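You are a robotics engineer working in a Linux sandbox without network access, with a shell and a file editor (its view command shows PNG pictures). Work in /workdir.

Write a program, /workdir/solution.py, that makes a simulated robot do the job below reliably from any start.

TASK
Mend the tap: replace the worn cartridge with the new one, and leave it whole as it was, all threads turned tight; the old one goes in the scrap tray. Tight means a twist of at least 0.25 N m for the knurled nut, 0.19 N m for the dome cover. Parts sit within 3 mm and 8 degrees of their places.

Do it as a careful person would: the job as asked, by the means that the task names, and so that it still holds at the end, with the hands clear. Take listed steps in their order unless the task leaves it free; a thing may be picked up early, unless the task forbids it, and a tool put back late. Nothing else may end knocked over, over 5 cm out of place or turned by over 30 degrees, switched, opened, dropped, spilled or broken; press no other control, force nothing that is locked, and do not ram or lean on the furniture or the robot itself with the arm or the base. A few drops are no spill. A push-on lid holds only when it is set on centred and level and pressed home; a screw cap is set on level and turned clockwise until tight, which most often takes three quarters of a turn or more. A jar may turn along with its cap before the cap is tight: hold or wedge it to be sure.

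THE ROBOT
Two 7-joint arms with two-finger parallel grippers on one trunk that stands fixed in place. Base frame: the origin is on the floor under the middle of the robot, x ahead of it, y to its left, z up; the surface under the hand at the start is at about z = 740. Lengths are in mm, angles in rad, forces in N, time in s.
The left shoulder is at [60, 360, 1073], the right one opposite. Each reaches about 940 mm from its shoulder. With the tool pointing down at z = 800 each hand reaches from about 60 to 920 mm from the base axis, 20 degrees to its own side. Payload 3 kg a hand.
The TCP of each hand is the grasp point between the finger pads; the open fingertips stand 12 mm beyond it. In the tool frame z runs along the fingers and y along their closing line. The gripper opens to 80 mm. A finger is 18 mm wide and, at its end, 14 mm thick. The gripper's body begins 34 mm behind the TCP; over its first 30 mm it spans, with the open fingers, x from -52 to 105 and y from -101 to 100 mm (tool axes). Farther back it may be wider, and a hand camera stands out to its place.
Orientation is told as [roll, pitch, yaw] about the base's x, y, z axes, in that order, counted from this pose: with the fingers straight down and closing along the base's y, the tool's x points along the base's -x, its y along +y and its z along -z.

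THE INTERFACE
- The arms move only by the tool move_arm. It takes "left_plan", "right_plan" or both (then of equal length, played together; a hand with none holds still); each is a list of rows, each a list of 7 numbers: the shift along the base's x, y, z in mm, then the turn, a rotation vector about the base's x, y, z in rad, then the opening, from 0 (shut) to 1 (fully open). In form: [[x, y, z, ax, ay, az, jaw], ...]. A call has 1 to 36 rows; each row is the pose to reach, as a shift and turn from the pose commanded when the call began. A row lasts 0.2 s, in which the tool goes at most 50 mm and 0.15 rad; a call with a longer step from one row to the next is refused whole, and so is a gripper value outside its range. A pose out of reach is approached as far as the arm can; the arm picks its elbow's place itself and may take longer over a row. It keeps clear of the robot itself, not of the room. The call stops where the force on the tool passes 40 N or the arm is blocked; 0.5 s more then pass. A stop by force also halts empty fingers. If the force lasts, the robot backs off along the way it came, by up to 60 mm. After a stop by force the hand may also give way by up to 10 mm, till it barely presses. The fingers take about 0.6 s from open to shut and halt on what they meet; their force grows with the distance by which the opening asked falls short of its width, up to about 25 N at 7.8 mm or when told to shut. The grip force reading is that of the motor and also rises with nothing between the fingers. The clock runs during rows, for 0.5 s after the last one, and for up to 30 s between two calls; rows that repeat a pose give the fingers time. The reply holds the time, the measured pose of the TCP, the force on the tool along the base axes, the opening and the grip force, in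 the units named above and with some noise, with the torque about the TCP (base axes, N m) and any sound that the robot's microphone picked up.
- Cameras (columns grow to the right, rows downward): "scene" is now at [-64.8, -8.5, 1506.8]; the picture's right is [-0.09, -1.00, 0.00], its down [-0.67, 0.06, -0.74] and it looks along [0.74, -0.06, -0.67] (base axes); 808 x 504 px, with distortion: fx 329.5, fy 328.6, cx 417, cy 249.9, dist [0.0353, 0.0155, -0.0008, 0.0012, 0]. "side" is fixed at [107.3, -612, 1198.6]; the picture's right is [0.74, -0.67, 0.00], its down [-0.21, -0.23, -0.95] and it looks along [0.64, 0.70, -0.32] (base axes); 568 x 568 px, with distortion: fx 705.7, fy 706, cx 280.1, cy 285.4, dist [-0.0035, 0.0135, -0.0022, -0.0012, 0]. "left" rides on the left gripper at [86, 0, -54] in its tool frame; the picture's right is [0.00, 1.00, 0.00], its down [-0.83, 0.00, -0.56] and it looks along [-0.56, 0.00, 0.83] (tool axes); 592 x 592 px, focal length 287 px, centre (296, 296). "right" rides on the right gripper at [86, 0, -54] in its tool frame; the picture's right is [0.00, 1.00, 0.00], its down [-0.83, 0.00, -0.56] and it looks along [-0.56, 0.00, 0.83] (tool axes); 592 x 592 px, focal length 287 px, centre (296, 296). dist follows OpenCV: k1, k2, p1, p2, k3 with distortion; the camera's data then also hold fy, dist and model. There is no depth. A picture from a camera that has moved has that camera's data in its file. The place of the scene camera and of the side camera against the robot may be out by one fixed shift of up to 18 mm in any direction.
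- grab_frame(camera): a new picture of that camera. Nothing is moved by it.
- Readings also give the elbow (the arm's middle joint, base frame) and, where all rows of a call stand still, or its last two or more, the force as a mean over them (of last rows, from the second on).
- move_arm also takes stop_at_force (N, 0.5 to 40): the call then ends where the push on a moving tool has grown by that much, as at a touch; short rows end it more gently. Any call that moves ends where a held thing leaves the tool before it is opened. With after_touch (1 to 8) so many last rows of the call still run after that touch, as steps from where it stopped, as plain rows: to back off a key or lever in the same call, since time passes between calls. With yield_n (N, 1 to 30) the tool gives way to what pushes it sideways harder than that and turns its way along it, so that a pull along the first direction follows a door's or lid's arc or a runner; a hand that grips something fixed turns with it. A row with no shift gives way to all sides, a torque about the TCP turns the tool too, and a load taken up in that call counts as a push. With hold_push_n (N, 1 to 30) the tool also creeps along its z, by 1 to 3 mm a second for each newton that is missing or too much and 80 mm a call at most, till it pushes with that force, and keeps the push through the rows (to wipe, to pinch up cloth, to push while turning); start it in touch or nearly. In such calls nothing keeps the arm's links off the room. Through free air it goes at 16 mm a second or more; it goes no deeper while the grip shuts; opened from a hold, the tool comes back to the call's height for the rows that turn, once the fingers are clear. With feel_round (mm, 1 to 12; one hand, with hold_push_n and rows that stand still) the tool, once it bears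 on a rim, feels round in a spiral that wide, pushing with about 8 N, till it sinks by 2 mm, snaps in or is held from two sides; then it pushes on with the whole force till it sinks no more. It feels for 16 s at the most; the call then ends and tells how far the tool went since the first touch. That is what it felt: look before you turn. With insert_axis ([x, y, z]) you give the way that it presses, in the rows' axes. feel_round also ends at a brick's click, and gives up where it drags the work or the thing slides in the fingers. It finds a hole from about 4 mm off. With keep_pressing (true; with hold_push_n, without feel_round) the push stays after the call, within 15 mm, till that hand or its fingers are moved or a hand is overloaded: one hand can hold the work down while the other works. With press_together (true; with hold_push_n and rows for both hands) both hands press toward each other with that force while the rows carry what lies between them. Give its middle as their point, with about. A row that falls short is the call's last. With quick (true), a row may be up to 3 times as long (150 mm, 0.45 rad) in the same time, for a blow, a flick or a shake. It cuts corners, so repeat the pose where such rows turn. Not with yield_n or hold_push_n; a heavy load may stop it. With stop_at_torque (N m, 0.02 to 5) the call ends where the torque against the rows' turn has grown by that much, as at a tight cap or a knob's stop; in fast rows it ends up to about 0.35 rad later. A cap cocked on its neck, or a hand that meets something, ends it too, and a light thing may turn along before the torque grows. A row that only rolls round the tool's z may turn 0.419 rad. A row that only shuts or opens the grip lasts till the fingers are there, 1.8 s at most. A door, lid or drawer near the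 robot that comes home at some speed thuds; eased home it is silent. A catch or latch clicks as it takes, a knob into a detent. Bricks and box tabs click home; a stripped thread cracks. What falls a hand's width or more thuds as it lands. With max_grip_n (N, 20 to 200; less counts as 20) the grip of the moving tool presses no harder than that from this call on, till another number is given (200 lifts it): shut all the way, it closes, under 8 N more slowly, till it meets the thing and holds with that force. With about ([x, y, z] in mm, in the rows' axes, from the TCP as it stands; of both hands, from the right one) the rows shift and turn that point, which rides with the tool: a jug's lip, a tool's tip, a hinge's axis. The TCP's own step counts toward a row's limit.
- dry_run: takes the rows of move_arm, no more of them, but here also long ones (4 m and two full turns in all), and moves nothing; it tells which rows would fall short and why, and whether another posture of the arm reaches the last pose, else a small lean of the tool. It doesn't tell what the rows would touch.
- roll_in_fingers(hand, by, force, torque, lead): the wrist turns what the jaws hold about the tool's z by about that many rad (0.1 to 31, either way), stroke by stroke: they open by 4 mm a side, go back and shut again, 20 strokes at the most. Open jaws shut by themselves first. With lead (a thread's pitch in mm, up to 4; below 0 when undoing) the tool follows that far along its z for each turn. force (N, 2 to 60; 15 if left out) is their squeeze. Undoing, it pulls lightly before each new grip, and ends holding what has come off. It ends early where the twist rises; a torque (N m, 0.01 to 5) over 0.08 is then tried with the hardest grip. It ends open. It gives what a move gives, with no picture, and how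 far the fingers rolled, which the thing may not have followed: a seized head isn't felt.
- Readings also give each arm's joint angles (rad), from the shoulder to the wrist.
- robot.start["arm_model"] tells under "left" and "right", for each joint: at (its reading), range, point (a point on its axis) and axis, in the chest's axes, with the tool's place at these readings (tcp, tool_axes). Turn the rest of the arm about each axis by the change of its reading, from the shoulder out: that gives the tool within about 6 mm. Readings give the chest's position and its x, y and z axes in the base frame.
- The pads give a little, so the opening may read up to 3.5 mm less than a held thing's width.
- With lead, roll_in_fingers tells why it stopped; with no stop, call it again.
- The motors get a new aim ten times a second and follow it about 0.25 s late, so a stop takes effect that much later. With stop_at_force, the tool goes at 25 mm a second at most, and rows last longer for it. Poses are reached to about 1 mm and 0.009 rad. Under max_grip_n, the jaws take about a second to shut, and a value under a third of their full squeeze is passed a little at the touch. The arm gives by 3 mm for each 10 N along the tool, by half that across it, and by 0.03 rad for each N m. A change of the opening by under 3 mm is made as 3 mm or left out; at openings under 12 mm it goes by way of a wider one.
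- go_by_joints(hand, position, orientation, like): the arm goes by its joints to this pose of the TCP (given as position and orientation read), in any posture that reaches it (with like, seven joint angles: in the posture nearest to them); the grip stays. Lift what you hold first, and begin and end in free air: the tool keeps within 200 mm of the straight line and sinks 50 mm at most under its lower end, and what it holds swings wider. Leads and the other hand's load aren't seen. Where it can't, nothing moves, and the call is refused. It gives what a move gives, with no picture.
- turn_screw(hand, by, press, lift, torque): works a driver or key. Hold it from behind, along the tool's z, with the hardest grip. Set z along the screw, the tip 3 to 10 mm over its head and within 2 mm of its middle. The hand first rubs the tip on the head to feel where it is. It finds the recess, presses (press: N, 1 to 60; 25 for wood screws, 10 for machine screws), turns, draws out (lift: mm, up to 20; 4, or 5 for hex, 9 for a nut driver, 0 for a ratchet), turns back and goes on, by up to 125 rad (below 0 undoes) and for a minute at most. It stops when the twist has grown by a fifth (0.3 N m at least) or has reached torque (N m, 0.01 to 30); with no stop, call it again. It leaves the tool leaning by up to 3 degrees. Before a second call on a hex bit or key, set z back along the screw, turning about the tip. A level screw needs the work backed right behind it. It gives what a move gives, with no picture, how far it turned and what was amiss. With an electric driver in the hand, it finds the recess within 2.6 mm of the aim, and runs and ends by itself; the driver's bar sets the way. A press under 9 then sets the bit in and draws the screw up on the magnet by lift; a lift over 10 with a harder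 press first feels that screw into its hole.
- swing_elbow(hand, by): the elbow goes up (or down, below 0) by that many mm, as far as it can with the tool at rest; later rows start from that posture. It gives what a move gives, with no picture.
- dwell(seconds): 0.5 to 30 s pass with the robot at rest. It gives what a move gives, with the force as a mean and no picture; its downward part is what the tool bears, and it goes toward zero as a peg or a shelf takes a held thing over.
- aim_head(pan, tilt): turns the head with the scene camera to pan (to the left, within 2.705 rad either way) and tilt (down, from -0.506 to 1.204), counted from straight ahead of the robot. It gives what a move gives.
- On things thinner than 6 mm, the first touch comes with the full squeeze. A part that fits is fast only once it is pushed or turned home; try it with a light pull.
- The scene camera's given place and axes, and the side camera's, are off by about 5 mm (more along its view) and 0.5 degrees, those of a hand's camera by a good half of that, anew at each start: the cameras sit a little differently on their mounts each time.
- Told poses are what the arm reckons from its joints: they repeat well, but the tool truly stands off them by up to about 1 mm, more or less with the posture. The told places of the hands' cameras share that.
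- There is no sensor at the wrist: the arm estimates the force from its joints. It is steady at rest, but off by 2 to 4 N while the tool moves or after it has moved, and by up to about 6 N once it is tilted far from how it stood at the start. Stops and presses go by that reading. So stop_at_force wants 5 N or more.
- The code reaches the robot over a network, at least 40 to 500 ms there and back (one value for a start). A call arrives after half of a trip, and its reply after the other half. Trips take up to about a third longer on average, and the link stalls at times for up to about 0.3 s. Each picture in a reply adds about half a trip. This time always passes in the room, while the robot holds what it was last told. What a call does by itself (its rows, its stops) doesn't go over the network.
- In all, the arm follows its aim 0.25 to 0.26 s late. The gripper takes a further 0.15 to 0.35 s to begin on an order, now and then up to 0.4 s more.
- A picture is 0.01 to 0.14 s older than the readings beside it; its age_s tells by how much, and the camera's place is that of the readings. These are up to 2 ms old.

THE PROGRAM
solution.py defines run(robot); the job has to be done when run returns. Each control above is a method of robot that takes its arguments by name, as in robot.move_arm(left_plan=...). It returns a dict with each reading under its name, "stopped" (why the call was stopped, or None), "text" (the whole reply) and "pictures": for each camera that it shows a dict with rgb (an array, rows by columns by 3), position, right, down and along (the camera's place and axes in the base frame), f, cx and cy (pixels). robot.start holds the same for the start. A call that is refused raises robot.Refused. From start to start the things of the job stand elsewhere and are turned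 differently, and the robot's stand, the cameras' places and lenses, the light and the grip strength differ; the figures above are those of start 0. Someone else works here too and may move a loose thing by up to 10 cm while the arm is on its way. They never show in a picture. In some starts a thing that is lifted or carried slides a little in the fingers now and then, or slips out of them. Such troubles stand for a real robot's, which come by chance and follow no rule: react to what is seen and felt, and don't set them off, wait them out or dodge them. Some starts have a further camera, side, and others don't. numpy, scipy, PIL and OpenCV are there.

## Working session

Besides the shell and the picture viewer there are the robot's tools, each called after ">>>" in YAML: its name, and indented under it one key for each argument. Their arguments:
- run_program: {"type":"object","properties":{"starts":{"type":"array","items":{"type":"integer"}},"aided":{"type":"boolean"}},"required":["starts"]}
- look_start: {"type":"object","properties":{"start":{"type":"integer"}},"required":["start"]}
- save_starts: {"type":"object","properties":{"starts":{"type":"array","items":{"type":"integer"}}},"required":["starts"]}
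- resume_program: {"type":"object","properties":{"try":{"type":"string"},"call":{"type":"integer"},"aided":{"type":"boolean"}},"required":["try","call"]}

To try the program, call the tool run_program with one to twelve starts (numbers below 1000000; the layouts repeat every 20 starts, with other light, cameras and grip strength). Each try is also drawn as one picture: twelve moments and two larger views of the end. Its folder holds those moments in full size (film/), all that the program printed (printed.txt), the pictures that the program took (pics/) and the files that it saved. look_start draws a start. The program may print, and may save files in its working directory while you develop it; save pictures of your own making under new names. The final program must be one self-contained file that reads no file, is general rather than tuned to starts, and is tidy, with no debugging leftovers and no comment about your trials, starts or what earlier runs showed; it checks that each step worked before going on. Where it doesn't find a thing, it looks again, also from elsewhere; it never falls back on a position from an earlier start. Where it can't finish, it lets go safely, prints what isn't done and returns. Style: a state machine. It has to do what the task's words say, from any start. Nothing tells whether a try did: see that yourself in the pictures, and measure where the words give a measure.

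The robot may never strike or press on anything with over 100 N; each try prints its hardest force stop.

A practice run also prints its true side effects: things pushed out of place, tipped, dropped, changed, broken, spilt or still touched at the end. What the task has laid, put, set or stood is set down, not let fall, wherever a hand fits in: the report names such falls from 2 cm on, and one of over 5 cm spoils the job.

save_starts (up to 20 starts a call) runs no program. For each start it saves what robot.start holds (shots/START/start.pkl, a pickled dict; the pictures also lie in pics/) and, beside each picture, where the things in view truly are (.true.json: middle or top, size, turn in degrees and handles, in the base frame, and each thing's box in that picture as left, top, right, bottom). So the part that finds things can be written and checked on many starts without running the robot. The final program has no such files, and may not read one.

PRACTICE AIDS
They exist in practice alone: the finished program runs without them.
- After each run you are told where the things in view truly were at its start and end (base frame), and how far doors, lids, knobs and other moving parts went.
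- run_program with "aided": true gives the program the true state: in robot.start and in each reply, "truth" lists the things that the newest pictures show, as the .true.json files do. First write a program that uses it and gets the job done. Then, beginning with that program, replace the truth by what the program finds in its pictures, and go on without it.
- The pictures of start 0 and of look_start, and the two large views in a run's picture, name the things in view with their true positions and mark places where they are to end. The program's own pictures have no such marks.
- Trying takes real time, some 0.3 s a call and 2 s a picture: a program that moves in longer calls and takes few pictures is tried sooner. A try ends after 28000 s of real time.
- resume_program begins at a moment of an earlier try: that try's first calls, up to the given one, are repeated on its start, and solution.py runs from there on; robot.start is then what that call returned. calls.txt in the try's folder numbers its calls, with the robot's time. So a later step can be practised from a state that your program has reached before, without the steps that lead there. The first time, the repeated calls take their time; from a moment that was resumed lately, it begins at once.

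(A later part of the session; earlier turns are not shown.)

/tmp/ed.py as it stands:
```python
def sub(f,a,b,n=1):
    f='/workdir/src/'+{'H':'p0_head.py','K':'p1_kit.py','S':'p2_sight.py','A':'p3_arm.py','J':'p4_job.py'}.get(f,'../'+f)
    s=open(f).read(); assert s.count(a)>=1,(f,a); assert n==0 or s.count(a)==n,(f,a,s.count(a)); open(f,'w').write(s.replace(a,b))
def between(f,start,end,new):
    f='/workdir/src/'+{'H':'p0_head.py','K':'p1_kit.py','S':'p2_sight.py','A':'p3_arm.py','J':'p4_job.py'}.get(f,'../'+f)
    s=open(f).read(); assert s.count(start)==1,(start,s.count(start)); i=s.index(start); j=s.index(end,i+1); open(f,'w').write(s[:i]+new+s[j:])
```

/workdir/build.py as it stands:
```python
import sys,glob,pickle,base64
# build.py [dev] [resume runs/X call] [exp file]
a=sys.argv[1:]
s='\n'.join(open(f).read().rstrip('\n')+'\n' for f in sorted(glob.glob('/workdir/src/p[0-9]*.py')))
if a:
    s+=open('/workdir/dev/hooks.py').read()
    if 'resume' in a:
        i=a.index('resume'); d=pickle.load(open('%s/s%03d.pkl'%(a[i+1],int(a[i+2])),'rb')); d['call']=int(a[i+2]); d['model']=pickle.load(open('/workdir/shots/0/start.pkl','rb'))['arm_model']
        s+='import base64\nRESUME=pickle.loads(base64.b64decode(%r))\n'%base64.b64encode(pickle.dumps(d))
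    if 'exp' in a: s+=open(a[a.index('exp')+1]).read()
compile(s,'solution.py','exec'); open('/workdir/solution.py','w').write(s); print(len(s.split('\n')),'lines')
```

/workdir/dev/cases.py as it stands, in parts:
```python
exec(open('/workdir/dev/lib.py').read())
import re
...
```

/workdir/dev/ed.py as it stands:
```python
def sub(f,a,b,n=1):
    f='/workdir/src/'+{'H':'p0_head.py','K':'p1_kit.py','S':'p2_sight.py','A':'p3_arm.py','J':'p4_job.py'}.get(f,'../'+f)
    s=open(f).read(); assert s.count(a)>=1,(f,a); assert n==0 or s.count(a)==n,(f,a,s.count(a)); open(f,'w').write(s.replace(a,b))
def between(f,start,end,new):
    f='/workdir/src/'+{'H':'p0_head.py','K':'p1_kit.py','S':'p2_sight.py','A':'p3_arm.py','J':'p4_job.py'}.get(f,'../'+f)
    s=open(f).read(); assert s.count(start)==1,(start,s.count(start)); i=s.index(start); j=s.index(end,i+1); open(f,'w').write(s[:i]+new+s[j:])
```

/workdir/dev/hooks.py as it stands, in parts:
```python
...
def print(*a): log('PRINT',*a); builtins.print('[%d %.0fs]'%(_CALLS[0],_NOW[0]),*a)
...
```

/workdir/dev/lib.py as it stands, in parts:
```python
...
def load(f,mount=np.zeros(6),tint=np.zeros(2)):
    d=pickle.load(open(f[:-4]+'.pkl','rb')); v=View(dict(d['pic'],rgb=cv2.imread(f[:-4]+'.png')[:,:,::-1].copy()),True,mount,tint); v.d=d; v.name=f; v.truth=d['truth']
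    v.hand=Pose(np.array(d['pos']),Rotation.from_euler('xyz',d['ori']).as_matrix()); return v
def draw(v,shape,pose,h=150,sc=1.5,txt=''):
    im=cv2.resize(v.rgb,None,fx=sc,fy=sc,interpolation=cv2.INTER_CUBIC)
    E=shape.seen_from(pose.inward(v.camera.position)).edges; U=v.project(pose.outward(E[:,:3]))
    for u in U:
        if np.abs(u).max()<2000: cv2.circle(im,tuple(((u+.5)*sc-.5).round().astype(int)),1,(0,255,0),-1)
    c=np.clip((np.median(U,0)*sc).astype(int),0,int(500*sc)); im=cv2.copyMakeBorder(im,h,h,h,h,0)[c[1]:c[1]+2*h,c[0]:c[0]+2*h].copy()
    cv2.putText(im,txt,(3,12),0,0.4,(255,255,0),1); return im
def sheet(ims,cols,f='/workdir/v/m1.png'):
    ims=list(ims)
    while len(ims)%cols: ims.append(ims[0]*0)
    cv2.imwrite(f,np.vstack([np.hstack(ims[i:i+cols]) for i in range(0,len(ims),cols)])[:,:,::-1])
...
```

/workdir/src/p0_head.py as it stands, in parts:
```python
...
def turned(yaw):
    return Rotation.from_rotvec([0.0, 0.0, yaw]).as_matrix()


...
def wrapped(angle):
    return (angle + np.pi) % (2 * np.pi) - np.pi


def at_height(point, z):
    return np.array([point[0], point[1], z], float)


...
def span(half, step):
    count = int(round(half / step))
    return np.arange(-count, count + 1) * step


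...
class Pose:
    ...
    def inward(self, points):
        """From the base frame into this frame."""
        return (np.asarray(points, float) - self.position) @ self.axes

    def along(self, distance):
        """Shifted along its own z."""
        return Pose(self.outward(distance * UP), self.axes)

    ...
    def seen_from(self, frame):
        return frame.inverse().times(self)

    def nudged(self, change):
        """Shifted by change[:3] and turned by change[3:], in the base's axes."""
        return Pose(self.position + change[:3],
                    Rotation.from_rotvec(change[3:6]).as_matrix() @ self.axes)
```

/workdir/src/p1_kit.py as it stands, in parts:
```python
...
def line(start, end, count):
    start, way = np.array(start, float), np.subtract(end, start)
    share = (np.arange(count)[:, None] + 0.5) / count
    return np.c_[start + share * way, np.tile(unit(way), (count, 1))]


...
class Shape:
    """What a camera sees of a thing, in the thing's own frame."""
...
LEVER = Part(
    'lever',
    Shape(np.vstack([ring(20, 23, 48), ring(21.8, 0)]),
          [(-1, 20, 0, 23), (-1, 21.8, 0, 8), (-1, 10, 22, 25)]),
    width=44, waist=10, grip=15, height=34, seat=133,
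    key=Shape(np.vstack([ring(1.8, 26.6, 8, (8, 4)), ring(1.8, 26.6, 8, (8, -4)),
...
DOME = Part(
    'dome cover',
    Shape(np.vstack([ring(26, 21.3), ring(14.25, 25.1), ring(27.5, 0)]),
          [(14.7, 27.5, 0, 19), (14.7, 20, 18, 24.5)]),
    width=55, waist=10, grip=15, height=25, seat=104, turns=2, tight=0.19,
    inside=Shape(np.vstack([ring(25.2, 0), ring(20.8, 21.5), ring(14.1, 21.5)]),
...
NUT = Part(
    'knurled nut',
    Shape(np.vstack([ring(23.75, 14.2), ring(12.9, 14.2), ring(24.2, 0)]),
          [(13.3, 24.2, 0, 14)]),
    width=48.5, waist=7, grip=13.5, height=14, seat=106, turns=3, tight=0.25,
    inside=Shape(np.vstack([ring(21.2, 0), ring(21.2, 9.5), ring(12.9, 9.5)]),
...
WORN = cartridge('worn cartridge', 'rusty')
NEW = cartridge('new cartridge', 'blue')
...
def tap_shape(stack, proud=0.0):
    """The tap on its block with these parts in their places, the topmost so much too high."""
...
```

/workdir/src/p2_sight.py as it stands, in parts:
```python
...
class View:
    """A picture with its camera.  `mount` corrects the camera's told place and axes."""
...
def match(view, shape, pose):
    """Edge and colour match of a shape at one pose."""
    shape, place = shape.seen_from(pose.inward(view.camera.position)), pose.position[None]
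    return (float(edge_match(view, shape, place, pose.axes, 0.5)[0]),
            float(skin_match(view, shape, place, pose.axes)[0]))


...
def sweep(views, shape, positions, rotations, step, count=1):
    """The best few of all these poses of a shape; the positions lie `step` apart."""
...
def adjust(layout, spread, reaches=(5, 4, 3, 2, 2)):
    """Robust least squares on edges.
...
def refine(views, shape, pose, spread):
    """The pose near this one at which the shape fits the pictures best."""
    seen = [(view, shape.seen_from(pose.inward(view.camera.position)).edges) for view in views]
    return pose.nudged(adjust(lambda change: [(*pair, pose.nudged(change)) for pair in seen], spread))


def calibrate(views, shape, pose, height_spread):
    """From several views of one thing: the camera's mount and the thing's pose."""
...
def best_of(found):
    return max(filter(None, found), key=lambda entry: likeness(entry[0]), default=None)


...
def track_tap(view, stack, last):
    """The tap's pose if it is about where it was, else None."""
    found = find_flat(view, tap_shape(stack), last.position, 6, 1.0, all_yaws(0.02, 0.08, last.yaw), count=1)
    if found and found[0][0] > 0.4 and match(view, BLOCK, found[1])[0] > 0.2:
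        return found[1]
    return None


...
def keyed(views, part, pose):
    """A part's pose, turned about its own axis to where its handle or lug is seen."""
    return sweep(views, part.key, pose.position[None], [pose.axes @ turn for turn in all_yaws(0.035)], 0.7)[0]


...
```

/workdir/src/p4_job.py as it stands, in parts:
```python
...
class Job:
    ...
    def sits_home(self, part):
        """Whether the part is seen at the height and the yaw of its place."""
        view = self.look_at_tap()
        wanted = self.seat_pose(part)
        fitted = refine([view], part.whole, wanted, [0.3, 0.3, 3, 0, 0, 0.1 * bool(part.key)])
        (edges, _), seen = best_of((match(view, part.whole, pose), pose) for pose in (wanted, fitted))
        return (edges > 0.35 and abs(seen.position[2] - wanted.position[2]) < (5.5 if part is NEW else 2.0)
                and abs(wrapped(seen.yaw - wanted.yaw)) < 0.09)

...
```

```bash
cd /workdir; cat > /tmp/held1.py <<'E'
exec(open('/workdir/dev/lib.py').read())
R=pickle.load(open('/tmp/heldsets.pkl','rb'))
def sides(z0,n=16,x1=70): return np.vstack([line((25,y,z0),(x1,y*.98,z0+(x1-25)*.157),n) for y in (-8.4,8.4)])
sol=LEVER.shape.solids
H1=Shape(sides(22.8),sol); H2=Shape(np.vstack([sides(22.8),sides(15)]),sol+[]); 
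def ref(v,shape,P,reaches):
    e=shape.seen_from(P.inward(v.camera.position)).edges
    return P.nudged(adjust(lambda c:[(v,e,P.nudged(c))],[0,0,0,0,0,.1],reaches))
E=[];ims=[]
for r in R:
    p=dict(r['pic'],rgb=cv2.imread(r['file'])[:,:,::-1].copy()); v=View(p,True,r['mount'],r['tint']); P0=Pose(*r['P'])
    for off in (-.08,0,.08):
        P=Pose(P0.position,turned(off)@P0.axes); rots=[turned(a)@P.axes for a in span(.15,.01)]
        a=sweep([v],LEVER.key,P.position[None],rots,.7)[0]; b=sweep([v],LEVER.key,P.position[None],rots,.3)[0]
        c=sweep([v],H1,P.position[None],rots,.7)[0]; d=refine([v],LEVER.key,a,[0,0,0,0,0,.05]); e=refine([v],H1,c,[0,0,0,0,0,.05]); f=ref(v,LEVER.key,P,(12,9,6,4,3,2))
        E.append([np.degrees(wrapped(q.yaw-r['true'])) for q in (P0,a,b,c,d,e,f)])
        if off==0 and abs(E[-1][4])>1.5: ims.append(draw(v,LEVER.key,d,h=150,sc=2,txt='%s %.1f'%(r['a'],E[-1][4])))
E=np.array(E); print('rms',np.sqrt((E**2).mean(0)),'\nmax',abs(E).max(0),'\nmean',E.mean(0),'\n>2',(abs(E)>2).sum(0),len(E))
if ims: sheet(ims[:12],4)
E
time timeout 570 python /tmp/held1.py
```

```text
rms [0.95 2.2  2.23 2.25 1.99 2.06 2.18] 
max [2.93 5.48 5.48 4.2  5.79 3.58 5.87] 
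mean [-0.03 -1.35 -1.31 -1.77 -1.26 -1.63 -1.04] 
>2 [ 3 73 74 86 71 83 75] 165
real	0m12.365s
user	0m12.466s
sys	0m0.299s
```

```bash
cd /workdir; ls runs/051_start100 runs/051_start100/film | head -30; cat > /tmp/end1.py <<'E'
exec(open('/workdir/dev/lib.py').read())
from multiprocessing import Pool
S={o['run']:o for o in pickle.load(open('/tmp/calsets.pkl','rb'))}
full=[WORN,NUT,DOME,LEVER]; done=[NEW,NUT,DOME,LEVER]
def one(r):
    o=S[r]; vs=[View(p,True,np.zeros(6),o['tint']) for p in o['pics']]
    m,tap=calibrate(vs,tap_shape(full),Pose(o['true'][0]+[0,0,.2],o['true'][1]),.3)
    R='/workdir/runs/%s/pics/'%r
    names=sorted([f[:-4] for f in os.listdir(R) if f.endswith('left.png')],key=lambda n:int(n.split('_')[0]))
    def V(n):
        p=json.load(open(R+n+'.json')); p['rgb']=cv2.imread(R+n+'.png')[:,:,::-1].copy(); return View(p,True,m,o['tint'])
    out=[]
    for n in (names[-1],):
        v=V(n); t=track_tap(v,done,tap)
        if t is None: return r+' none'
        t=Pose(at_height(t.position,752.2),t.axes); w=t.along(LEVER.seat)
        for off in (0,.15,-.15):
            w2=Pose(w.position,turned(off)@w.axes)
            f=refine([v],LEVER.whole,keyed([v],LEVER,w2),[.3,.3,3,0,0,.1])
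            (e,_),s=best_of((match(v,LEVER.whole,p),p) for p in (w2,f))
            out.append('%5.1f dz %4.1f e %.2f'%(np.degrees(wrapped(s.yaw-w.yaw)),(s.position-w.position)[2],e))
    return '%-13s '%r+' | '.join(out)
if __name__=='__main__':
    with Pool(2) as p: print('\n'.join(p.map(one,[r for r in S if r[:3] in('034','044','045','051')])))
E
time python /tmp/end1.py
```

```text
runs/051_start100:
calls.txt
film
film.png
pics
printed.txt
solution.py

runs/051_start100/film:
00_0s.png
01_37s.png
02_72s.png
03_107s.png
04_136s.png
05_197s.png
06_245s.png
07_342s.png
08_431s.png
09_592s.png
10_694s.png
11_772s.png
034_start40    -0.0 dz  0.2 e 0.84 |  -0.0 dz  0.2 e 0.84 |   0.0 dz  0.2 e 0.84
034_start41     0.1 dz  0.3 e 0.84 |   0.1 dz  0.3 e 0.84 |   1.7 dz  0.3 e 0.77
034_start42     0.0 dz -0.9 e 0.84 |   0.7 dz -1.0 e 0.84 |   0.7 dz -1.0 e 0.84
034_start43     0.0 dz  0.0 e 0.86 |   0.1 dz  0.1 e 0.87 |  -0.7 dz  0.1 e 0.83
034_start44    -0.3 dz -0.1 e 0.80 |  -0.3 dz -0.1 e 0.80 |  -0.3 dz -0.1 e 0.80
034_start45    -0.3 dz  0.4 e 0.78 |  -0.3 dz  0.4 e 0.77 |  -0.3 dz  0.4 e 0.78
034_start46     0.0 dz  0.0 e 0.79 |   0.3 dz -0.0 e 0.78 |  -0.5 dz -0.1 e 0.83
034_start47     0.0 dz  0.0 e 0.77 |   0.4 dz -0.3 e 0.79 |  -0.3 dz -0.3 e 0.76
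034_start48     0.4 dz -0.3 e 0.77 |   0.4 dz -0.3 e 0.77 |   1.3 dz -0.3 e 0.76
034_start49    -0.7 dz -0.2 e 0.74 |  -0.7 dz -0.2 e 0.74 |  -0.7 dz -0.2 e 0.74
034_start50    -0.9 dz  0.1 e 0.81 |  -0.0 dz  0.1 e 0.76 |  -0.9 dz  0.1 e 0.81
034_start51    -0.7 dz -0.3 e 0.82 |  -0.6 dz -0.3 e 0.82 |  -0.6 dz -0.3 e 0.82
044_start72    -0.9 dz  0.2 e 0.79 |  -0.9 dz  0.2 e 0.79 |  -0.9 dz  0.2 e 0.79
044_start73     0.0 dz  0.0 e 0.91 |  -0.1 dz  0.3 e 0.89 |  -0.1 dz  0.3 e 0.89
044_start74    -0.4 dz -0.0 e 0.83 |  -1.1 dz -0.1 e 0.83 |  -0.4 dz -0.0 e 0.83
044_start75     0.1 dz -0.1 e 0.81 |   0.9 dz -0.1 e 0.85 |   0.9 dz -0.1 e 0.85
044_start76     1.7 dz -0.1 e 0.79 |   1.0 dz -0.2 e 0.75 |   1.7 dz -0.1 e 0.79
044_start77     0.0 dz  0.0 e 0.76 |   0.1 dz -0.3 e 0.76 |  -0.6 dz -0.2 e 0.78
044_start78    -0.9 dz  0.0 e 0.80 |  -0.9 dz -0.0 e 0.80 |  -0.9 dz  0.0 e 0.80
044_start80    -0.8 dz  0.1 e 0.79 |  -1.7 dz  0.1 e 0.76 |  -0.8 dz  0.1 e 0.79
044_start81     0.4 dz -0.2 e 0.85 |   0.4 dz -0.2 e 0.85 |  -0.2 dz -0.2 e 0.82
044_start82     0.0 dz  0.0 e 0.83 |   0.0 dz -0.6 e 0.82 |  -0.6 dz -0.6 e 0.80
044_start83     0.0 dz  0.0 e 0.81 |   0.9 dz  0.2 e 0.79 |  -0.1 dz  0.2 e 0.81
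045_start84     0.0 dz  0.0 e 0.72 |   0.6 dz -0.3 e 0.76 |  -0.6 dz -0.2 e 0.75
045_start85    -1.0 dz -0.1 e 0.82 |  -1.0 dz -0.1 e 0.83 |  -1.0 dz -0.1 e 0.82
045_start86     0.0 dz  0.0 e 0.79 |   0.9 dz -0.1 e 0.80 |   0.9 dz -0.1 e 0.80
045_start87     0.3 dz  0.3 e 0.79 |   0.2 dz  0.3 e 0.79 |   0.9 dz  0.2 e 0.76
045_start88     0.0 dz  0.0 e 0.83 |  -0.4 dz  0.4 e 0.81 |  -0.4 dz  0.4 e 0.81
045_start89    -0.9 dz  0.2 e 0.82 |  -3.1 dz  0.2 e 0.75 |  -0.9 dz  0.2 e 0.82
045_start90     0.0 dz -0.2 e 0.85 |   0.7 dz -0.2 e 0.83 |   0.7 dz -0.2 e 0.83
045_start91     0.1 dz  0.0 e 0.81 |   0.1 dz -0.0 e 0.81 |  -0.8 dz  0.0 e 0.83
051_start100    2.8 dz -0.0 e 0.75 |   2.8 dz -0.0 e 0.74 |   3.4 dz -0.1 e 0.75
051_start101    0.0 dz  0.0 e 0.82 |  -0.0 dz -0.0 e 0.82 |  -0.0 dz -0.0 e 0.82
051_start102    0.0 dz  0.0 e 0.72 |   0.4 dz  0.0 e 0.79 |  -0.7 dz  0.0 e 0.72
051_start103   -0.0 dz  0.2 e 0.75 |  -0.0 dz  0.2 e 0.75 |  -2.4 dz  0.3 e 0.73
051_start92    -0.0 dz -0.2 e 0.83 |  -0.0 dz -0.2 e 0.83 |  -0.8 dz -0.3 e 0.81
051_start93    -0.1 dz -0.7 e 0.79 |  -1.2 dz -0.5 e 0.81 |  -2.2 dz -0.6 e 0.72
051_start94    -0.2 dz  0.3 e 0.81 |  -0.9 dz  0.2 e 0.79 |  -0.9 dz  0.3 e 0.79
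051_start95     0.0 dz  0.0 e 0.80 |   0.1 dz  0.3 e 0.78 |   0.1 dz  0.3 e 0.77
051_start96     0.2 dz -0.6 e 0.83 |   0.2 dz -0.6 e 0.83 |   0.2 dz -0.6 e 0.83
051_start97     0.5 dz -0.2 e 0.81 |   0.5 dz -0.3 e 0.81 |  -0.3 dz -0.3 e 0.77
051_start98    -0.1 dz  0.3 e 0.83 |  -0.1 dz  0.4 e 0.83 |  -0.1 dz  0.4 e 0.83
051_start99     0.0 dz -0.0 e 0.79 |  -1.0 dz -0.1 e 0.77 |   0.0 dz -0.0 e 0.79
real	0m27.699s
user	0m49.344s
sys	0m2.371s
```

```bash
cd /workdir; cat > /tmp/e1.py <<'E'
exec(open('/tmp/ed.py').read())
sub('J','''        fitted = refine([view], part.whole, wanted, [0.3, 0.3, 3, 0, 0, 0.1 * bool(part.key)])
''','''        rough = keyed([view], part, wanted) if part is LEVER else wanted
        fitted = refine([view], part.whole, rough, [0.3, 0.3, 3, 0, 0, 0.1 * bool(part.key)])
''')
E
python /tmp/e1.py; ls runs/051_start93/pics | grep png | sort -n | tr '\n' ' '
```

```text
000_left.png 000_right.png 000_scene.png 000_side.png 001_left.png 005_left.png 008_left.png 009_left.png 012_left.png 015_left.png 018_left.png 020_left.png 024_left.png 038_left.png 042_left.png 046_left.png 050_left.png 053_left.png 057_left.png 061_left.png 086_left.png 093_left.png 108_left.png 111_left.png 115_left.png 158_left.png 164_left.png 175_left.png 178_left.png 182_left.png 237_left.png 242_left.png 253_left.png 256_left.png 262_left.png 267_left.png 271_left.png 282_left.png 285_left.png 288_left.png 292_left.png 298_left.png 303_left.png 314_left.png 317_left.png 321_left.png 326_left.png 333_left.png 337_left.png 340_left.png 343_left.png 346_left.png 350_left.png 355_left.png 360_left.png 375_left.png 381_left.png 393_left.png 396_left.png 401_left.png 406_left.png 413_left.png 416_left.png 419_left.png 422_left.png 427_left.png 432_left.png 437_left.png 440_left.png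 451_left.png 454_left.png 457_left.png 461_left.png 465_left.png 468_left.png 472_left.png 478_left.png 482_left.png 485_left.png 634_left.png 637_left.png 641_left.png 646_left.png 650_left.png 653_left.png 719_left.png 722_left.png 726_left.png 732_left.png 736_left.png 739_left.png 770_left.png 
```

View /workdir/runs/051_start93/film.png

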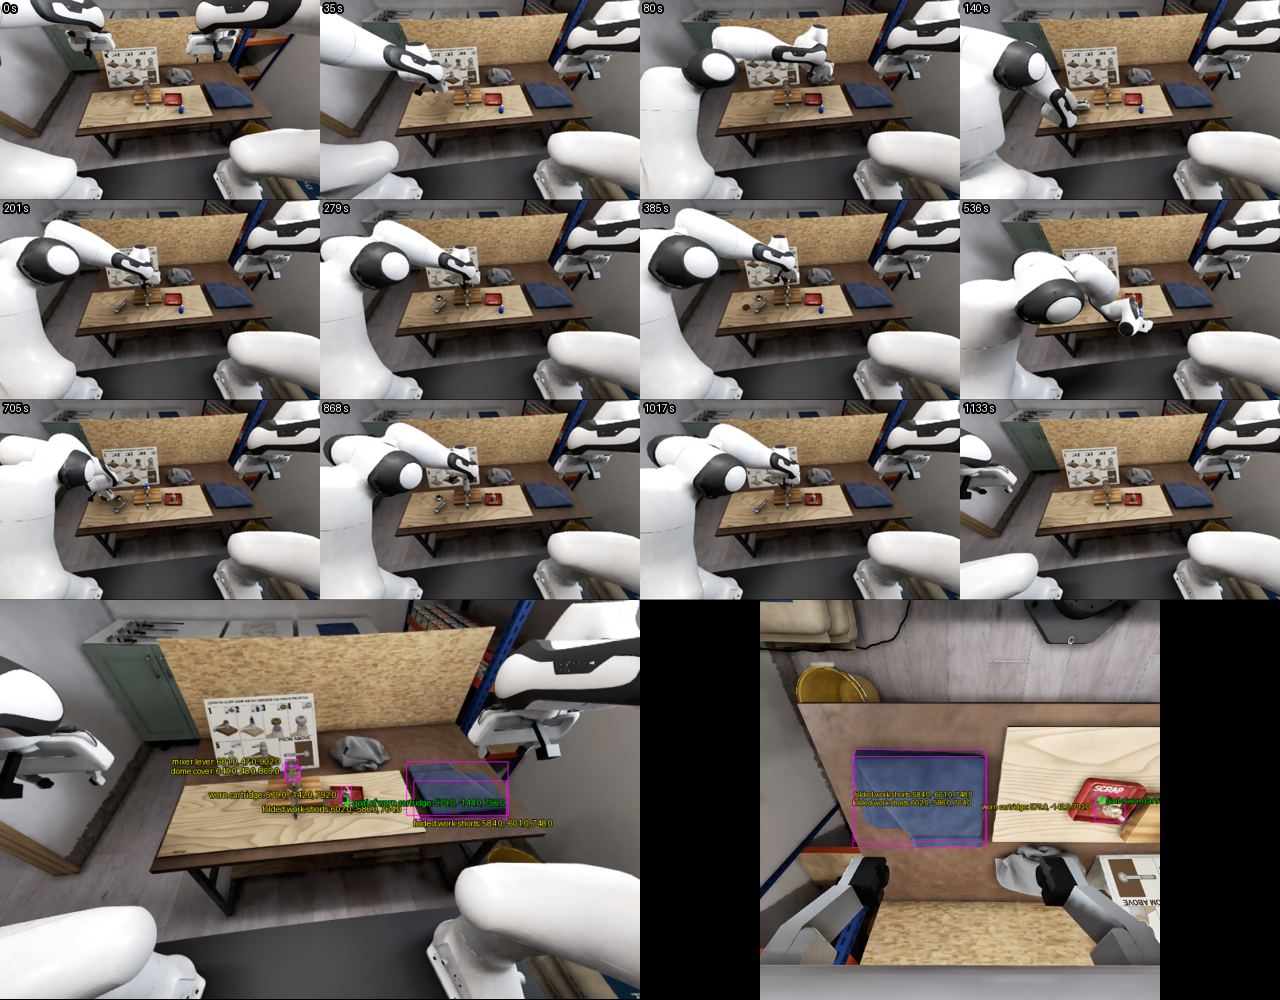

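```bash
cd /workdir; python build.py; awk 'length>120{print FILENAME": "FNR}' solution.py; cp solution.py dev/solution_052.py; md5sum solution.py; diff dev/solution_051.py solution.py
```

```text
2120 lines
24f915a7d80559451f4e6269ff89ee08  solution.py
550,551c550,555
<     change = adjust(layout, [5, 5, height_spread, 0, 0, 0.05] + [3] * 3 + [0.005] * 3,
<                     reaches=(12, 10, 8, 6, 4, 3, 2, 2))
---
>     def agreement(change):
>         return sum(match(view, shape, moved)[0] for view, _, moved in layout(change))
> 
>     spread = [5, 5, height_spread, 0, 0, 0.05] + [3] * 3 + [0.005] * 3
>     reaches = (28, 24, 20, 16, 12, 10, 8, 6, 4, 3, 2, 2)
>     change = max((adjust(layout, spread, reaches[first:]) for first in (0, 2, 4)), key=agreement)
1213,1214c1217,1219
<         for _ in range(3):
<             view = self.look_down(self.tap.position, 70, yaw=yaw)
---
>         yaw = self.arm.yaw if yaw is None else yaw
>         for turn in (0.0, 0.9, -0.9):
>             view = self.look_down(self.tap.position, 70, yaw=yaw + turn)
1958c1963,1964
<         fitted = refine([view], part.whole, wanted, [0.3, 0.3, 3, 0, 0, 0.1 * bool(part.key)])
---
>         rough = keyed([view], part, wanted) if part is LEVER else wanted
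>         fitted = refine([view], part.whole, rough, [0.3, 0.3, 3, 0, 0, 0.1 * bool(part.key)])
```

>>> run_program:
  starts: [104,105,106,107,108,109,110,111,112,113,114,115]
  aided: false

```text
start 104: the program ran to its end; ended at 1036 s after 588 calls; force stops 0; side effects: none; picture: runs/052_start104/film.png
truly, at the start (base frame, mm): new cartridge middle [604.0, -46.0, 788.0], turned 177.0 degrees; dome cover middle [590.0, 95.0, 869.0], turned -90.0 degrees; mixer lever middle [551.0, 95.0, 902.0], turned -90.0 degrees; worn cartridge middle [589.0, 95.0, 866.0], turned -90.0 degrees; scrap top [570.0, -235.0, 756.0], turned -90.0 degrees; tap leaflet middle [800.0, 214.0, 873.0], turned -90.0 degrees; scrap tray middle [570.0, -235.0, 766.0], turned -90.0 degrees; old mixer tap middle [526.0, 95.0, 810.0], turned -90.0 degrees; tap kit board middle [520.0, 95.0, 746.0], turned -90.0 degrees
truly, at the end (base frame, mm): new cartridge middle [591.0, 96.0, 866.0], turned -90.0 degrees; dome cover middle [592.0, 96.0, 869.0], turned 11.0 degrees; mixer lever middle [553.0, 96.0, 902.0], turned -90.0 degrees; worn cartridge middle [568.0, -236.0, 792.0], turned -131.0 degrees; scrap top [571.0, -235.0, 756.0], turned -90.0 degrees; folded work shorts middle [552.0, -536.0, 764.0], turned -89.0 degrees; folded work shorts middle [534.0, -551.0, 748.0], turned -91.0 degrees
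TAKE_OFF: a part has slipped out of the right hand
The knurled nut is tight at 0.50 N m.
The dome cover is tight at 0.72 N m.
The tap is mended.

start 105: the program ran to its end; ended at 868 s after 537 calls; force stops 0; side effects: none; picture: runs/052_start105/film.png
truly, at the start (base frame, mm): new cartridge middle [565.0, -155.0, 788.0], turned 151.0 degrees; dome cover middle [690.0, 95.0, 869.0], turned -90.0 degrees; mixer lever middle [651.0, 95.0, 902.0], turned -90.0 degrees; scrap top [670.0, -235.0, 756.0], turned -90.0 degrees; scrap tray middle [670.0, -235.0, 766.0], turned -90.0 degrees; old mixer tap middle [626.0, 95.0, 810.0], turned -90.0 degrees; tap kit board middle [620.0, 95.0, 746.0], turned -90.0 degrees; tap leaflet middle [904.0, 223.0, 873.0], turned -87.0 degrees
truly, at the end (base frame, mm): new cartridge middle [689.0, 93.0, 866.0], turned -90.0 degrees; dome cover middle [691.0, 94.0, 869.0], turned 13.0 degrees; mixer lever middle [651.0, 94.0, 902.0], turned -91.0 degrees; worn cartridge middle [665.0, -236.0, 792.0], turned -126.0 degrees; scrap top [670.0, -236.0, 756.0], turned -90.0 degrees; folded work shorts middle [652.0, -536.0, 764.0], turned -89.0 degrees; folded work shorts middle [634.0, -551.0, 748.0], turned -91.0 degrees
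The knurled nut is tight at 0.66 N m.
The dome cover is tight at 0.64 N m.
The tap is mended.

start 106: the program ran to its end; ended at 691 s after 525 calls; force stops 0; side effects: none; picture: runs/052_start106/film.png
truly, at the start (base frame, mm): new cartridge middle [434.0, 36.0, 788.0], turned -102.0 degrees; dome cover middle [590.0, 245.0, 869.0], turned -90.0 degrees; mixer lever middle [551.0, 245.0, 902.0], turned -90.0 degrees; worn cartridge middle [589.0, 245.0, 866.0], turned -90.0 degrees; scrap top [570.0, 43.0, 756.0], turned -46.0 degrees; old mixer tap middle [526.0, 245.0, 810.0], turned -90.0 degrees; scrap tray middle [570.0, 43.0, 766.0], turned -46.0 degrees; tap kit board middle [520.0, 245.0, 746.0], turned -90.0 degrees; tap leaflet middle [818.0, 376.0, 873.0], turned -92.0 degrees; grey work shorts middle [799.0, -29.0, 773.0], its own corners (two of the hem, then the upper outer ends) [[753.0, -19.0, 741.0], [762.0, -148.0, 741.0], [866.0, -147.0, 746.0], [892.0, 1.0, 742.0]], the middle of its top edge [819.0, -105.0, 741.0], 18% lying open
truly, at the end (base frame, mm): new cartridge middle [590.0, 244.0, 866.0], turned -91.0 degrees; dome cover middle [591.0, 244.0, 869.0], turned 13.0 degrees; mixer lever middle [552.0, 244.0, 902.0], turned -90.0 degrees; worn cartridge middle [568.0, 46.0, 792.0], turned -112.0 degrees; scrap top [570.0, 43.0, 756.0], turned -46.0 degrees; folded work shorts middle [552.0, -386.0, 764.0], turned -89.0 degrees; folded work shorts middle [534.0, -400.0, 748.0], turned -91.0 degrees; old mixer tap middle [527.0, 244.0, 810.0], turned -90.0 degrees; tap kit board middle [520.0, 245.0, 746.0], turned -90.0 degrees
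The knurled nut is tight at 0.75 N m.
The dome cover is tight at 0.85 N m.
The tap is mended.

start 107: the program ran to its end; ended at 732 s after 371 calls; force stops 0; side effects: none; picture: runs/052_start107/film.png
truly, at the start (base frame, mm): new cartridge middle [504.0, 5.0, 788.0], turned 45.0 degrees; dome cover middle [640.0, 195.0, 869.0], turned -90.0 degrees; mixer lever middle [601.0, 195.0, 902.0], turned -90.0 degrees; scrap top [620.0, -135.0, 756.0], turned -90.0 degrees; scrap tray middle [620.0, -135.0, 766.0], turned -90.0 degrees; old mixer tap middle [576.0, 195.0, 810.0], turned -90.0 degrees; grey work shorts middle [849.0, -79.0, 773.0], its own corners (two of the hem, then the upper outer ends) [[803.0, -69.0, 741.0], [812.0, -198.0, 741.0], [916.0, -198.0, 746.0], [942.0, -49.0, 742.0]], the middle of its top edge [869.0, -155.0, 741.0], 18% lying open; tap kit board middle [570.0, 195.0, 746.0], turned -90.0 degrees
truly, at the end (base frame, mm): new cartridge middle [504.0, 5.0, 788.0], turned 45.0 degrees; knurled nut middle [597.0, 426.0, 774.0], turned -131.0 degrees; dome cover middle [620.0, 437.0, 764.0], turned -106.0 degrees; mixer lever middle [552.0, 395.0, 769.0], turned 64.0 degrees; worn cartridge middle [613.0, 197.0, 866.0], turned -95.0 degrees; scrap top [620.0, -135.0, 756.0], turned -90.0 degrees; folded work shorts middle [602.0, -436.0, 764.0], turned -89.0 degrees; folded work shorts middle [584.0, -451.0, 748.0], turned -91.0 degrees
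PUT_DOWN: a part has slipped out of the left hand
DRAG: there is no room for the hand at the knurled nut
DRAG: there is no room for the hand at the knurled nut
DRAG: there is no room for the hand at the knurled nut
DRAG: there is no room for the hand at the knurled nut
DRAG: there is no room for the hand at the knurled nut
DRAG: there is no room for the hand at the knurled nut
Not done: the new cartridge is not fast in its place; the knurled nut is not fast in its place; the dome cover is not fast in its place; the lever is not fast in its place; the worn cartridge is not in the scrap tray.

start 108: the program ran to its end; ended at 830 s after 498 calls; force stops 0; side effects: none; picture: runs/052_start108/film.png
truly, at the start (base frame, mm): new cartridge middle [572.0, -47.0, 788.0], turned 48.0 degrees; dome cover middle [590.0, 145.0, 869.0], turned -90.0 degrees; mixer lever middle [551.0, 145.0, 902.0], turned -90.0 degrees; scrap top [570.0, -185.0, 756.0], turned -90.0 degrees; scrap tray middle [570.0, -185.0, 766.0], turned -90.0 degrees; grey work shorts middle [799.0, -129.0, 773.0], its own corners (two of the hem, then the upper outer ends) [[753.0, -119.0, 741.0], [762.0, -248.0, 741.0], [866.0, -248.0, 746.0], [892.0, -99.0, 742.0]], the middle of its top edge [819.0, -205.0, 741.0], 18% lying open; old mixer tap middle [526.0, 145.0, 810.0], turned -90.0 degrees; tap kit board middle [520.0, 145.0, 746.0], turned -90.0 degrees; tap leaflet middle [844.0, 243.0, 873.0], turned -90.0 degrees
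truly, at the end (base frame, mm): new cartridge middle [591.0, 144.0, 866.0], turned -90.0 degrees; dome cover middle [593.0, 144.0, 869.0], turned 14.0 degrees; mixer lever middle [553.0, 145.0, 902.0], turned -91.0 degrees; worn cartridge middle [570.0, -183.0, 792.0], turned -126.0 degrees; scrap top [570.0, -185.0, 756.0], turned -90.0 degrees; folded work shorts middle [552.0, -486.0, 764.0], turned -89.0 degrees; folded work shorts middle [534.0, -501.0, 748.0], turned -91.0 degrees
The knurled nut is tight at 0.72 N m.
The dome cover is tight at 1.11 N m.
PICK_UP: the lever is no longer where it was
The tap is mended.

start 109: the program ran to its end; ended at 821 s after 560 calls; force stops 0; side effects: none; picture: runs/052_start109/film.png
truly, at the start (base frame, mm): new cartridge middle [688.0, -99.0, 788.0], turned -125.0 degrees; dome cover middle [690.0, 95.0, 869.0], turned -90.0 degrees; mixer lever middle [651.0, 95.0, 902.0], turned -90.0 degrees; scrap top [670.0, -235.0, 756.0], turned -90.0 degrees; old mixer tap middle [626.0, 95.0, 810.0], turned -90.0 degrees; tap kit board middle [620.0, 95.0, 746.0], turned -90.0 degrees; scrap tray middle [670.0, -235.0, 766.0], turned -90.0 degrees
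truly, at the end (base frame, mm): new cartridge middle [688.0, 95.0, 866.0], turned -90.0 degrees; dome cover middle [690.0, 94.0, 869.0], turned 1.0 degrees; mixer lever middle [651.0, 94.0, 902.0], turned -90.0 degrees; worn cartridge middle [668.0, -232.0, 792.0], turned -126.0 degrees; scrap top [670.0, -235.0, 756.0], turned -90.0 degrees; folded work shorts middle [652.0, -536.0, 764.0], turned -89.0 degrees; folded work shorts middle [634.0, -551.0, 748.0], turned -91.0 degrees
The knurled nut is tight at 0.62 N m.
The dome cover is tight at 0.72 N m.
The tap is mended.

start 110: the program ran to its end; ended at 2719 s after 986 calls; force stops 0; side effects: none; picture: runs/052_start110/film.png
truly, at the start (base frame, mm): new cartridge middle [528.0, 85.0, 788.0], turned -132.0 degrees; dome cover middle [640.0, 245.0, 869.0], turned -90.0 degrees; mixer lever middle [601.0, 245.0, 902.0], turned -90.0 degrees; scrap top [620.0, -85.0, 756.0], turned -90.0 degrees; old mixer tap middle [576.0, 245.0, 810.0], turned -90.0 degrees; scrap tray middle [620.0, -85.0, 766.0], turned -90.0 degrees; tap kit board middle [570.0, 245.0, 746.0], turned -90.0 degrees
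truly, at the end (base frame, mm): new cartridge middle [528.0, 85.0, 788.0], turned -132.0 degrees; dome cover middle [640.0, 245.0, 869.0], turned -90.0 degrees; mixer lever middle [727.0, 156.0, 769.0], turned -110.0 degrees; worn cartridge middle [639.0, 245.0, 866.0], turned -90.0 degrees; scrap top [620.0, -85.0, 756.0], turned -90.0 degrees; folded work shorts middle [602.0, -386.0, 764.0], turned -89.0 degrees; folded work shorts middle [584.0, -401.0, 748.0], turned -91.0 degrees; old mixer tap middle [576.0, 245.0, 810.0], turned -90.0 degrees
PUT_DOWN: a part has slipped out of the left hand
CHECK_PLACE: the lever is not to be found
CHECK_PLACE: the lever is not to be found
CHECK_PLACE: the lever is not to be found
CHECK_PLACE: the lever is not to be found
CHECK_PLACE: the lever is not to be found
CHECK_PLACE: the lever is not to be found
Not done: the new cartridge is not fast in its place; the knurled nut is not fast in its place; the dome cover is not fast in its place; the lever is not fast in its place; the worn cartridge is not in the scrap tray.

start 111: the program ran to its end; ended at 685 s after 483 calls; force stops 0; side effects: none; picture: runs/052_start111/film.png
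truly, at the start (base frame, mm): new cartridge middle [610.0, 29.0, 788.0], turned -74.0 degrees; dome cover middle [590.0, 195.0, 869.0], turned -90.0 degrees; mixer lever middle [551.0, 195.0, 902.0], turned -90.0 degrees; scrap top [495.0, -70.0, 756.0], turned 76.0 degrees; scrap tray middle [495.0, -70.0, 766.0], turned 76.0 degrees; old mixer tap middle [526.0, 195.0, 810.0], turned -90.0 degrees; tap kit board middle [520.0, 195.0, 746.0], turned -90.0 degrees
truly, at the end (base frame, mm): new cartridge middle [589.0, 194.0, 866.0], turned -90.0 degrees; dome cover middle [590.0, 194.0, 869.0], turned 4.0 degrees; mixer lever middle [551.0, 194.0, 902.0], turned -90.0 degrees; worn cartridge middle [492.0, -67.0, 792.0], turned -142.0 degrees; scrap top [495.0, -70.0, 756.0], turned 76.0 degrees; folded work shorts middle [552.0, -436.0, 764.0], turned -89.0 degrees; folded work shorts middle [534.0, -451.0, 748.0], turned -91.0 degrees
PUT_DOWN: a part has slipped out of the left hand
The knurled nut is tight at 0.61 N m.
The dome cover is tight at 0.86 N m.
The tap is mended.

start 112: the program ran to its end; ended at 797 s after 579 calls; force stops 0; side effects: none; picture: runs/052_start112/film.png
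truly, at the start (base frame, mm): new cartridge middle [483.0, 34.0, 788.0], turned 92.0 degrees; dome cover middle [640.0, 195.0, 869.0], turned -90.0 degrees; mixer lever middle [601.0, 195.0, 902.0], turned -90.0 degrees; scrap top [582.0, 0.0, 756.0], turned 90.0 degrees; scrap tray middle [582.0, 0.0, 766.0], turned 90.0 degrees; old mixer tap middle [576.0, 195.0, 810.0], turned -90.0 degrees; tap kit board middle [570.0, 195.0, 746.0], turned -90.0 degrees
truly, at the end (base frame, mm): new cartridge middle [640.0, 195.0, 866.0], turned -90.0 degrees; dome cover middle [641.0, 195.0, 869.0], turned 9.0 degrees; mixer lever middle [602.0, 194.0, 902.0], turned -89.0 degrees; worn cartridge middle [583.0, 3.0, 792.0], turned -131.0 degrees; scrap top [582.0, 0.0, 756.0], turned 90.0 degrees; folded work shorts middle [602.0, -436.0, 764.0], turned -89.0 degrees; folded work shorts middle [584.0, -450.0, 748.0], turned -91.0 degrees
The knurled nut is tight at 0.62 N m.
The dome cover is tight at 0.62 N m.
The tap is mended.

start 113: the program ran to its end; ended at 729 s after 512 calls; force stops 0; side effects: none; picture: runs/052_start113/film.png
truly, at the start (base frame, mm): new cartridge middle [465.0, -184.0, 788.0], turned -12.0 degrees; dome cover middle [640.0, 45.0, 869.0], turned -90.0 degrees; mixer lever middle [601.0, 45.0, 902.0], turned -90.0 degrees; scrap top [579.0, -144.0, 756.0], turned 83.0 degrees; scrap tray middle [579.0, -144.0, 766.0], turned 83.0 degrees; old mixer tap middle [576.0, 45.0, 810.0], turned -90.0 degrees; tap kit board middle [570.0, 45.0, 746.0], turned -90.0 degrees
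truly, at the end (base frame, mm): new cartridge middle [642.0, 44.0, 866.0], turned -89.0 degrees; dome cover middle [643.0, 45.0, 869.0], turned 13.0 degrees; mixer lever middle [603.0, 44.0, 902.0], turned -89.0 degrees; worn cartridge middle [576.0, -144.0, 792.0], turned -61.0 degrees; scrap top [580.0, -145.0, 756.0], turned 83.0 degrees; folded work shorts middle [602.0, -586.0, 764.0], turned -89.0 degrees; folded work shorts middle [584.0, -601.0, 748.0], turned -91.0 degrees
SEAT: the new cartridge has slid in the fingers
The knurled nut is tight at 0.63 N m.
The dome cover is tight at 0.72 N m.
The tap is mended.

start 114: the program ran to its end; ended at 888 s after 497 calls; force stops 0; side effects: none; picture: runs/052_start114/film.png
truly, at the start (base frame, mm): new cartridge middle [549.0, 69.0, 788.0], turned -43.0 degrees; dome cover middle [690.0, 245.0, 869.0], turned -90.0 degrees; mixer lever middle [651.0, 245.0, 902.0], turned -90.0 degrees; scrap top [670.0, -85.0, 756.0], turned -90.0 degrees; scrap tray middle [670.0, -85.0, 766.0], turned -90.0 degrees
truly, at the end (base frame, mm): new cartridge middle [689.0, 246.0, 866.0], turned -90.0 degrees; dome cover middle [690.0, 245.0, 869.0], turned 3.0 degrees; mixer lever middle [651.0, 246.0, 902.0], turned -90.0 degrees; worn cartridge middle [666.0, -79.0, 792.0], turned -125.0 degrees; scrap top [670.0, -85.0, 756.0], turned -90.0 degrees; folded work shorts middle [652.0, -386.0, 764.0], turned -89.0 degrees; folded work shorts middle [634.0, -400.0, 748.0], turned -91.0 degrees
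The knurled nut is tight at 0.76 N m.
The dome cover is tight at 1.17 N m.
The tap is mended.

start 115: the program ran to its end; ended at 915 s after 522 calls; force stops 0; side effects: none; picture: runs/052_start115/film.png
truly, at the start (base frame, mm): new cartridge middle [502.0, -138.0, 788.0], turned 141.0 degrees; dome cover middle [640.0, 45.0, 869.0], turned -90.0 degrees; mixer lever middle [601.0, 45.0, 902.0], turned -90.0 degrees; worn cartridge middle [639.0, 45.0, 866.0], turned -90.0 degrees; scrap top [620.0, -285.0, 756.0], turned -90.0 degrees; old mixer tap middle [576.0, 45.0, 810.0], turned -90.0 degrees; scrap tray middle [620.0, -285.0, 766.0], turned -90.0 degrees; tap leaflet middle [895.0, 132.0, 873.0], turned -81.0 degrees; tap kit board middle [570.0, 45.0, 746.0], turned -90.0 degrees
truly, at the end (base frame, mm): new cartridge middle [640.0, 48.0, 866.0], turned -89.0 degrees; dome cover middle [640.0, 48.0, 869.0], turned 28.0 degrees; mixer lever middle [601.0, 48.0, 902.0], turned -89.0 degrees; worn cartridge middle [618.0, -283.0, 792.0], turned -124.0 degrees; scrap top [621.0, -285.0, 756.0], turned -90.0 degrees; folded work shorts middle [602.0, -586.0, 764.0], turned -89.0 degrees; folded work shorts middle [584.0, -601.0, 748.0], turned -91.0 degrees; scrap tray middle [621.0, -285.0, 766.0], turned -90.0 degrees
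The knurled nut is tight at 0.69 N m.
The dome cover is tight at 0.78 N m.
The tap is mended.
```

```bash
cd /workdir; ls runs/052_start107/pics | grep png | sort -n | tr '\n' ' '; echo; ls runs/052_start110/pics | grep png | sort -n | tr '\n' ' '
```

```text
000_left.png 000_right.png 000_scene.png 000_side.png 001_left.png 005_left.png 009_left.png 010_left.png 013_left.png 015_left.png 018_left.png 020_left.png 024_left.png 038_left.png 042_left.png 046_left.png 050_left.png 053_left.png 057_left.png 062_left.png 067_left.png 093_left.png 100_left.png 112_left.png 115_left.png 119_left.png 162_left.png 168_left.png 179_left.png 182_left.png 185_left.png 240_left.png 248_left.png 251_left.png 255_left.png 258_left.png 262_left.png 265_left.png 268_left.png 272_left.png 275_left.png 279_left.png 282_left.png 285_left.png 289_left.png 292_left.png 295_left.png 299_left.png 302_left.png 305_left.png 319_left.png 322_left.png 325_left.png 329_left.png 332_left.png 335_left.png 339_left.png 342_left.png 347_left.png 358_left.png 361_left.png 366_left.png 369_left.png 372_left.png 375_left.png 379_left.png 383_left.png 386_left.png 390_left.png 393_left.png 397_left.png 402_left.png 405_left.png 409_left.png 412_left.png 415_left.png 418_left.png 
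000_left.png 000_right.png 000_scene.png 000_side.png 001_left.png 005_left.png 008_left.png 009_left.png 012_left.png 014_left.png 017_left.png 019_left.png 023_left.png 037_left.png 041_left.png 045_left.png 049_left.png 052_left.png 056_left.png 060_left.png 063_left.png 077_left.png 085_left.png 089_left.png 093_left.png 097_left.png 101_left.png 105_left.png 108_left.png 112_left.png 116_left.png 119_left.png 123_left.png 126_left.png 130_left.png 133_left.png 137_left.png 142_left.png 145_left.png 149_left.png 154_left.png 157_left.png 161_left.png 165_left.png 169_left.png 172_left.png 175_left.png 180_left.png 183_left.png 187_left.png 190_left.png 194_left.png 197_left.png 200_left.png 204_left.png 207_left.png 210_left.png 215_left.png 218_left.png 224_left.png 227_left.png 231_left.png 234_left.png 237_left.png 241_left.png 244_left.png 247_left.png 251_left.png 254_left.png 257_left.png 260_left.png 265_left.png 268_left.png 271_left.png 275_left.png 278_left.png 281_left.png 284_left.png 288_left.png 291_left.png 294_left.png 298_left.png 302_left.png 305_left.png 308_left.png 311_left.png 314_left.png 318_left.png 321_left.png 324_left.png 327_left.png 330_left.png 334_left.png 338_left.png 341_left.png 344_left.png 348_left.png 351_left.png 354_left.png 357_left.png 360_left.png 363_left.png 367_left.png 370_left.png 373_left.png 376_left.png 379_left.png 382_left.png 386_left.png 389_left.png 392_left.png 395_left.png 398_left.png 402_left.png 405_left.png 408_left.png 412_left.png 415_left.png 418_left.png 422_left.png 425_left.png 428_left.png 431_left.png 434_left.png 437_left.png 441_left.png 444_left.png 447_left.png 450_left.png 453_left.png 456_left.png 459_left.png 463_left.png 466_left.png 469_left.png 472_left.png 475_left.png 478_left.png 481_left.png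 485_left.png 488_left.png 491_left.png 494_left.png 497_left.png 500_left.png 503_left.png 506_left.png 510_left.png 513_left.png 516_left.png 520_left.png 523_left.png 526_left.png 529_left.png 533_left.png 536_left.png 539_left.png 542_left.png 545_left.png 548_left.png 551_left.png 554_left.png 558_left.png 561_left.png 564_left.png 569_left.png 572_left.png 575_left.png 578_left.png 581_left.png 585_left.png 588_left.png 591_left.png 594_left.png 597_left.png 600_left.png 603_left.png 606_left.png 609_left.png 615_left.png 618_left.png 621_left.png 624_left.png 627_left.png 630_left.png 633_left.png 636_left.png 640_left.png 644_left.png 647_left.png 650_left.png 653_left.png 656_left.png 659_left.png 663_left.png 666_left.png 669_left.png 672_left.png 676_left.png 679_left.png 682_left.png 686_left.png 689_left.png 692_left.png 695_left.png 698_left.png 703_left.png 707_left.png 710_left.png 713_left.png 716_left.png 719_left.png 723_left.png 726_left.png 730_left.png 733_left.png 737_left.png 740_left.png 744_left.png 747_left.png 750_left.png 753_left.png 756_left.png 759_left.png 762_left.png 765_left.png 768_left.png 771_left.png 776_left.png 779_left.png 782_left.png 785_left.png 788_left.png 791_left.png 794_left.png 797_left.png 800_left.png 803_left.png 806_left.png 809_left.png 813_left.png 816_left.png 819_left.png 823_left.png 826_left.png 829_left.png 832_left.png 835_left.png 838_left.png 841_left.png 844_left.png 847_left.png 850_left.png 854_left.png 857_left.png 860_left.png 863_left.png 866_left.png 869_left.png 872_left.png 875_left.png 878_left.png 881_left.png 884_left.png 887_left.png 890_left.png 894_left.png 899_left.png 902_left.png 905_left.png 908_left.png 911_left.png 914_left.png 917_left.png 920_left.png 923_left.png 926_left.png 931_left.png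 934_left.png 938_left.png 941_left.png 944_left.png 948_left.png 951_left.png 954_left.png 957_left.png 960_left.png 963_left.png 966_left.png 969_left.png 972_left.png 975_left.png 978_left.png 981_left.png 986_left.png 989_left.png 992_left.png 996_left.png 999_left.png 1002_left.png 1006_left.png 1009_left.png 1014_left.png 1017_left.png 1020_left.png 1023_left.png 1026_left.png 1029_left.png 1033_left.png 1036_left.png 1039_left.png 1043_left.png 1046_left.png 1049_left.png 1052_left.png 1055_left.png 
```

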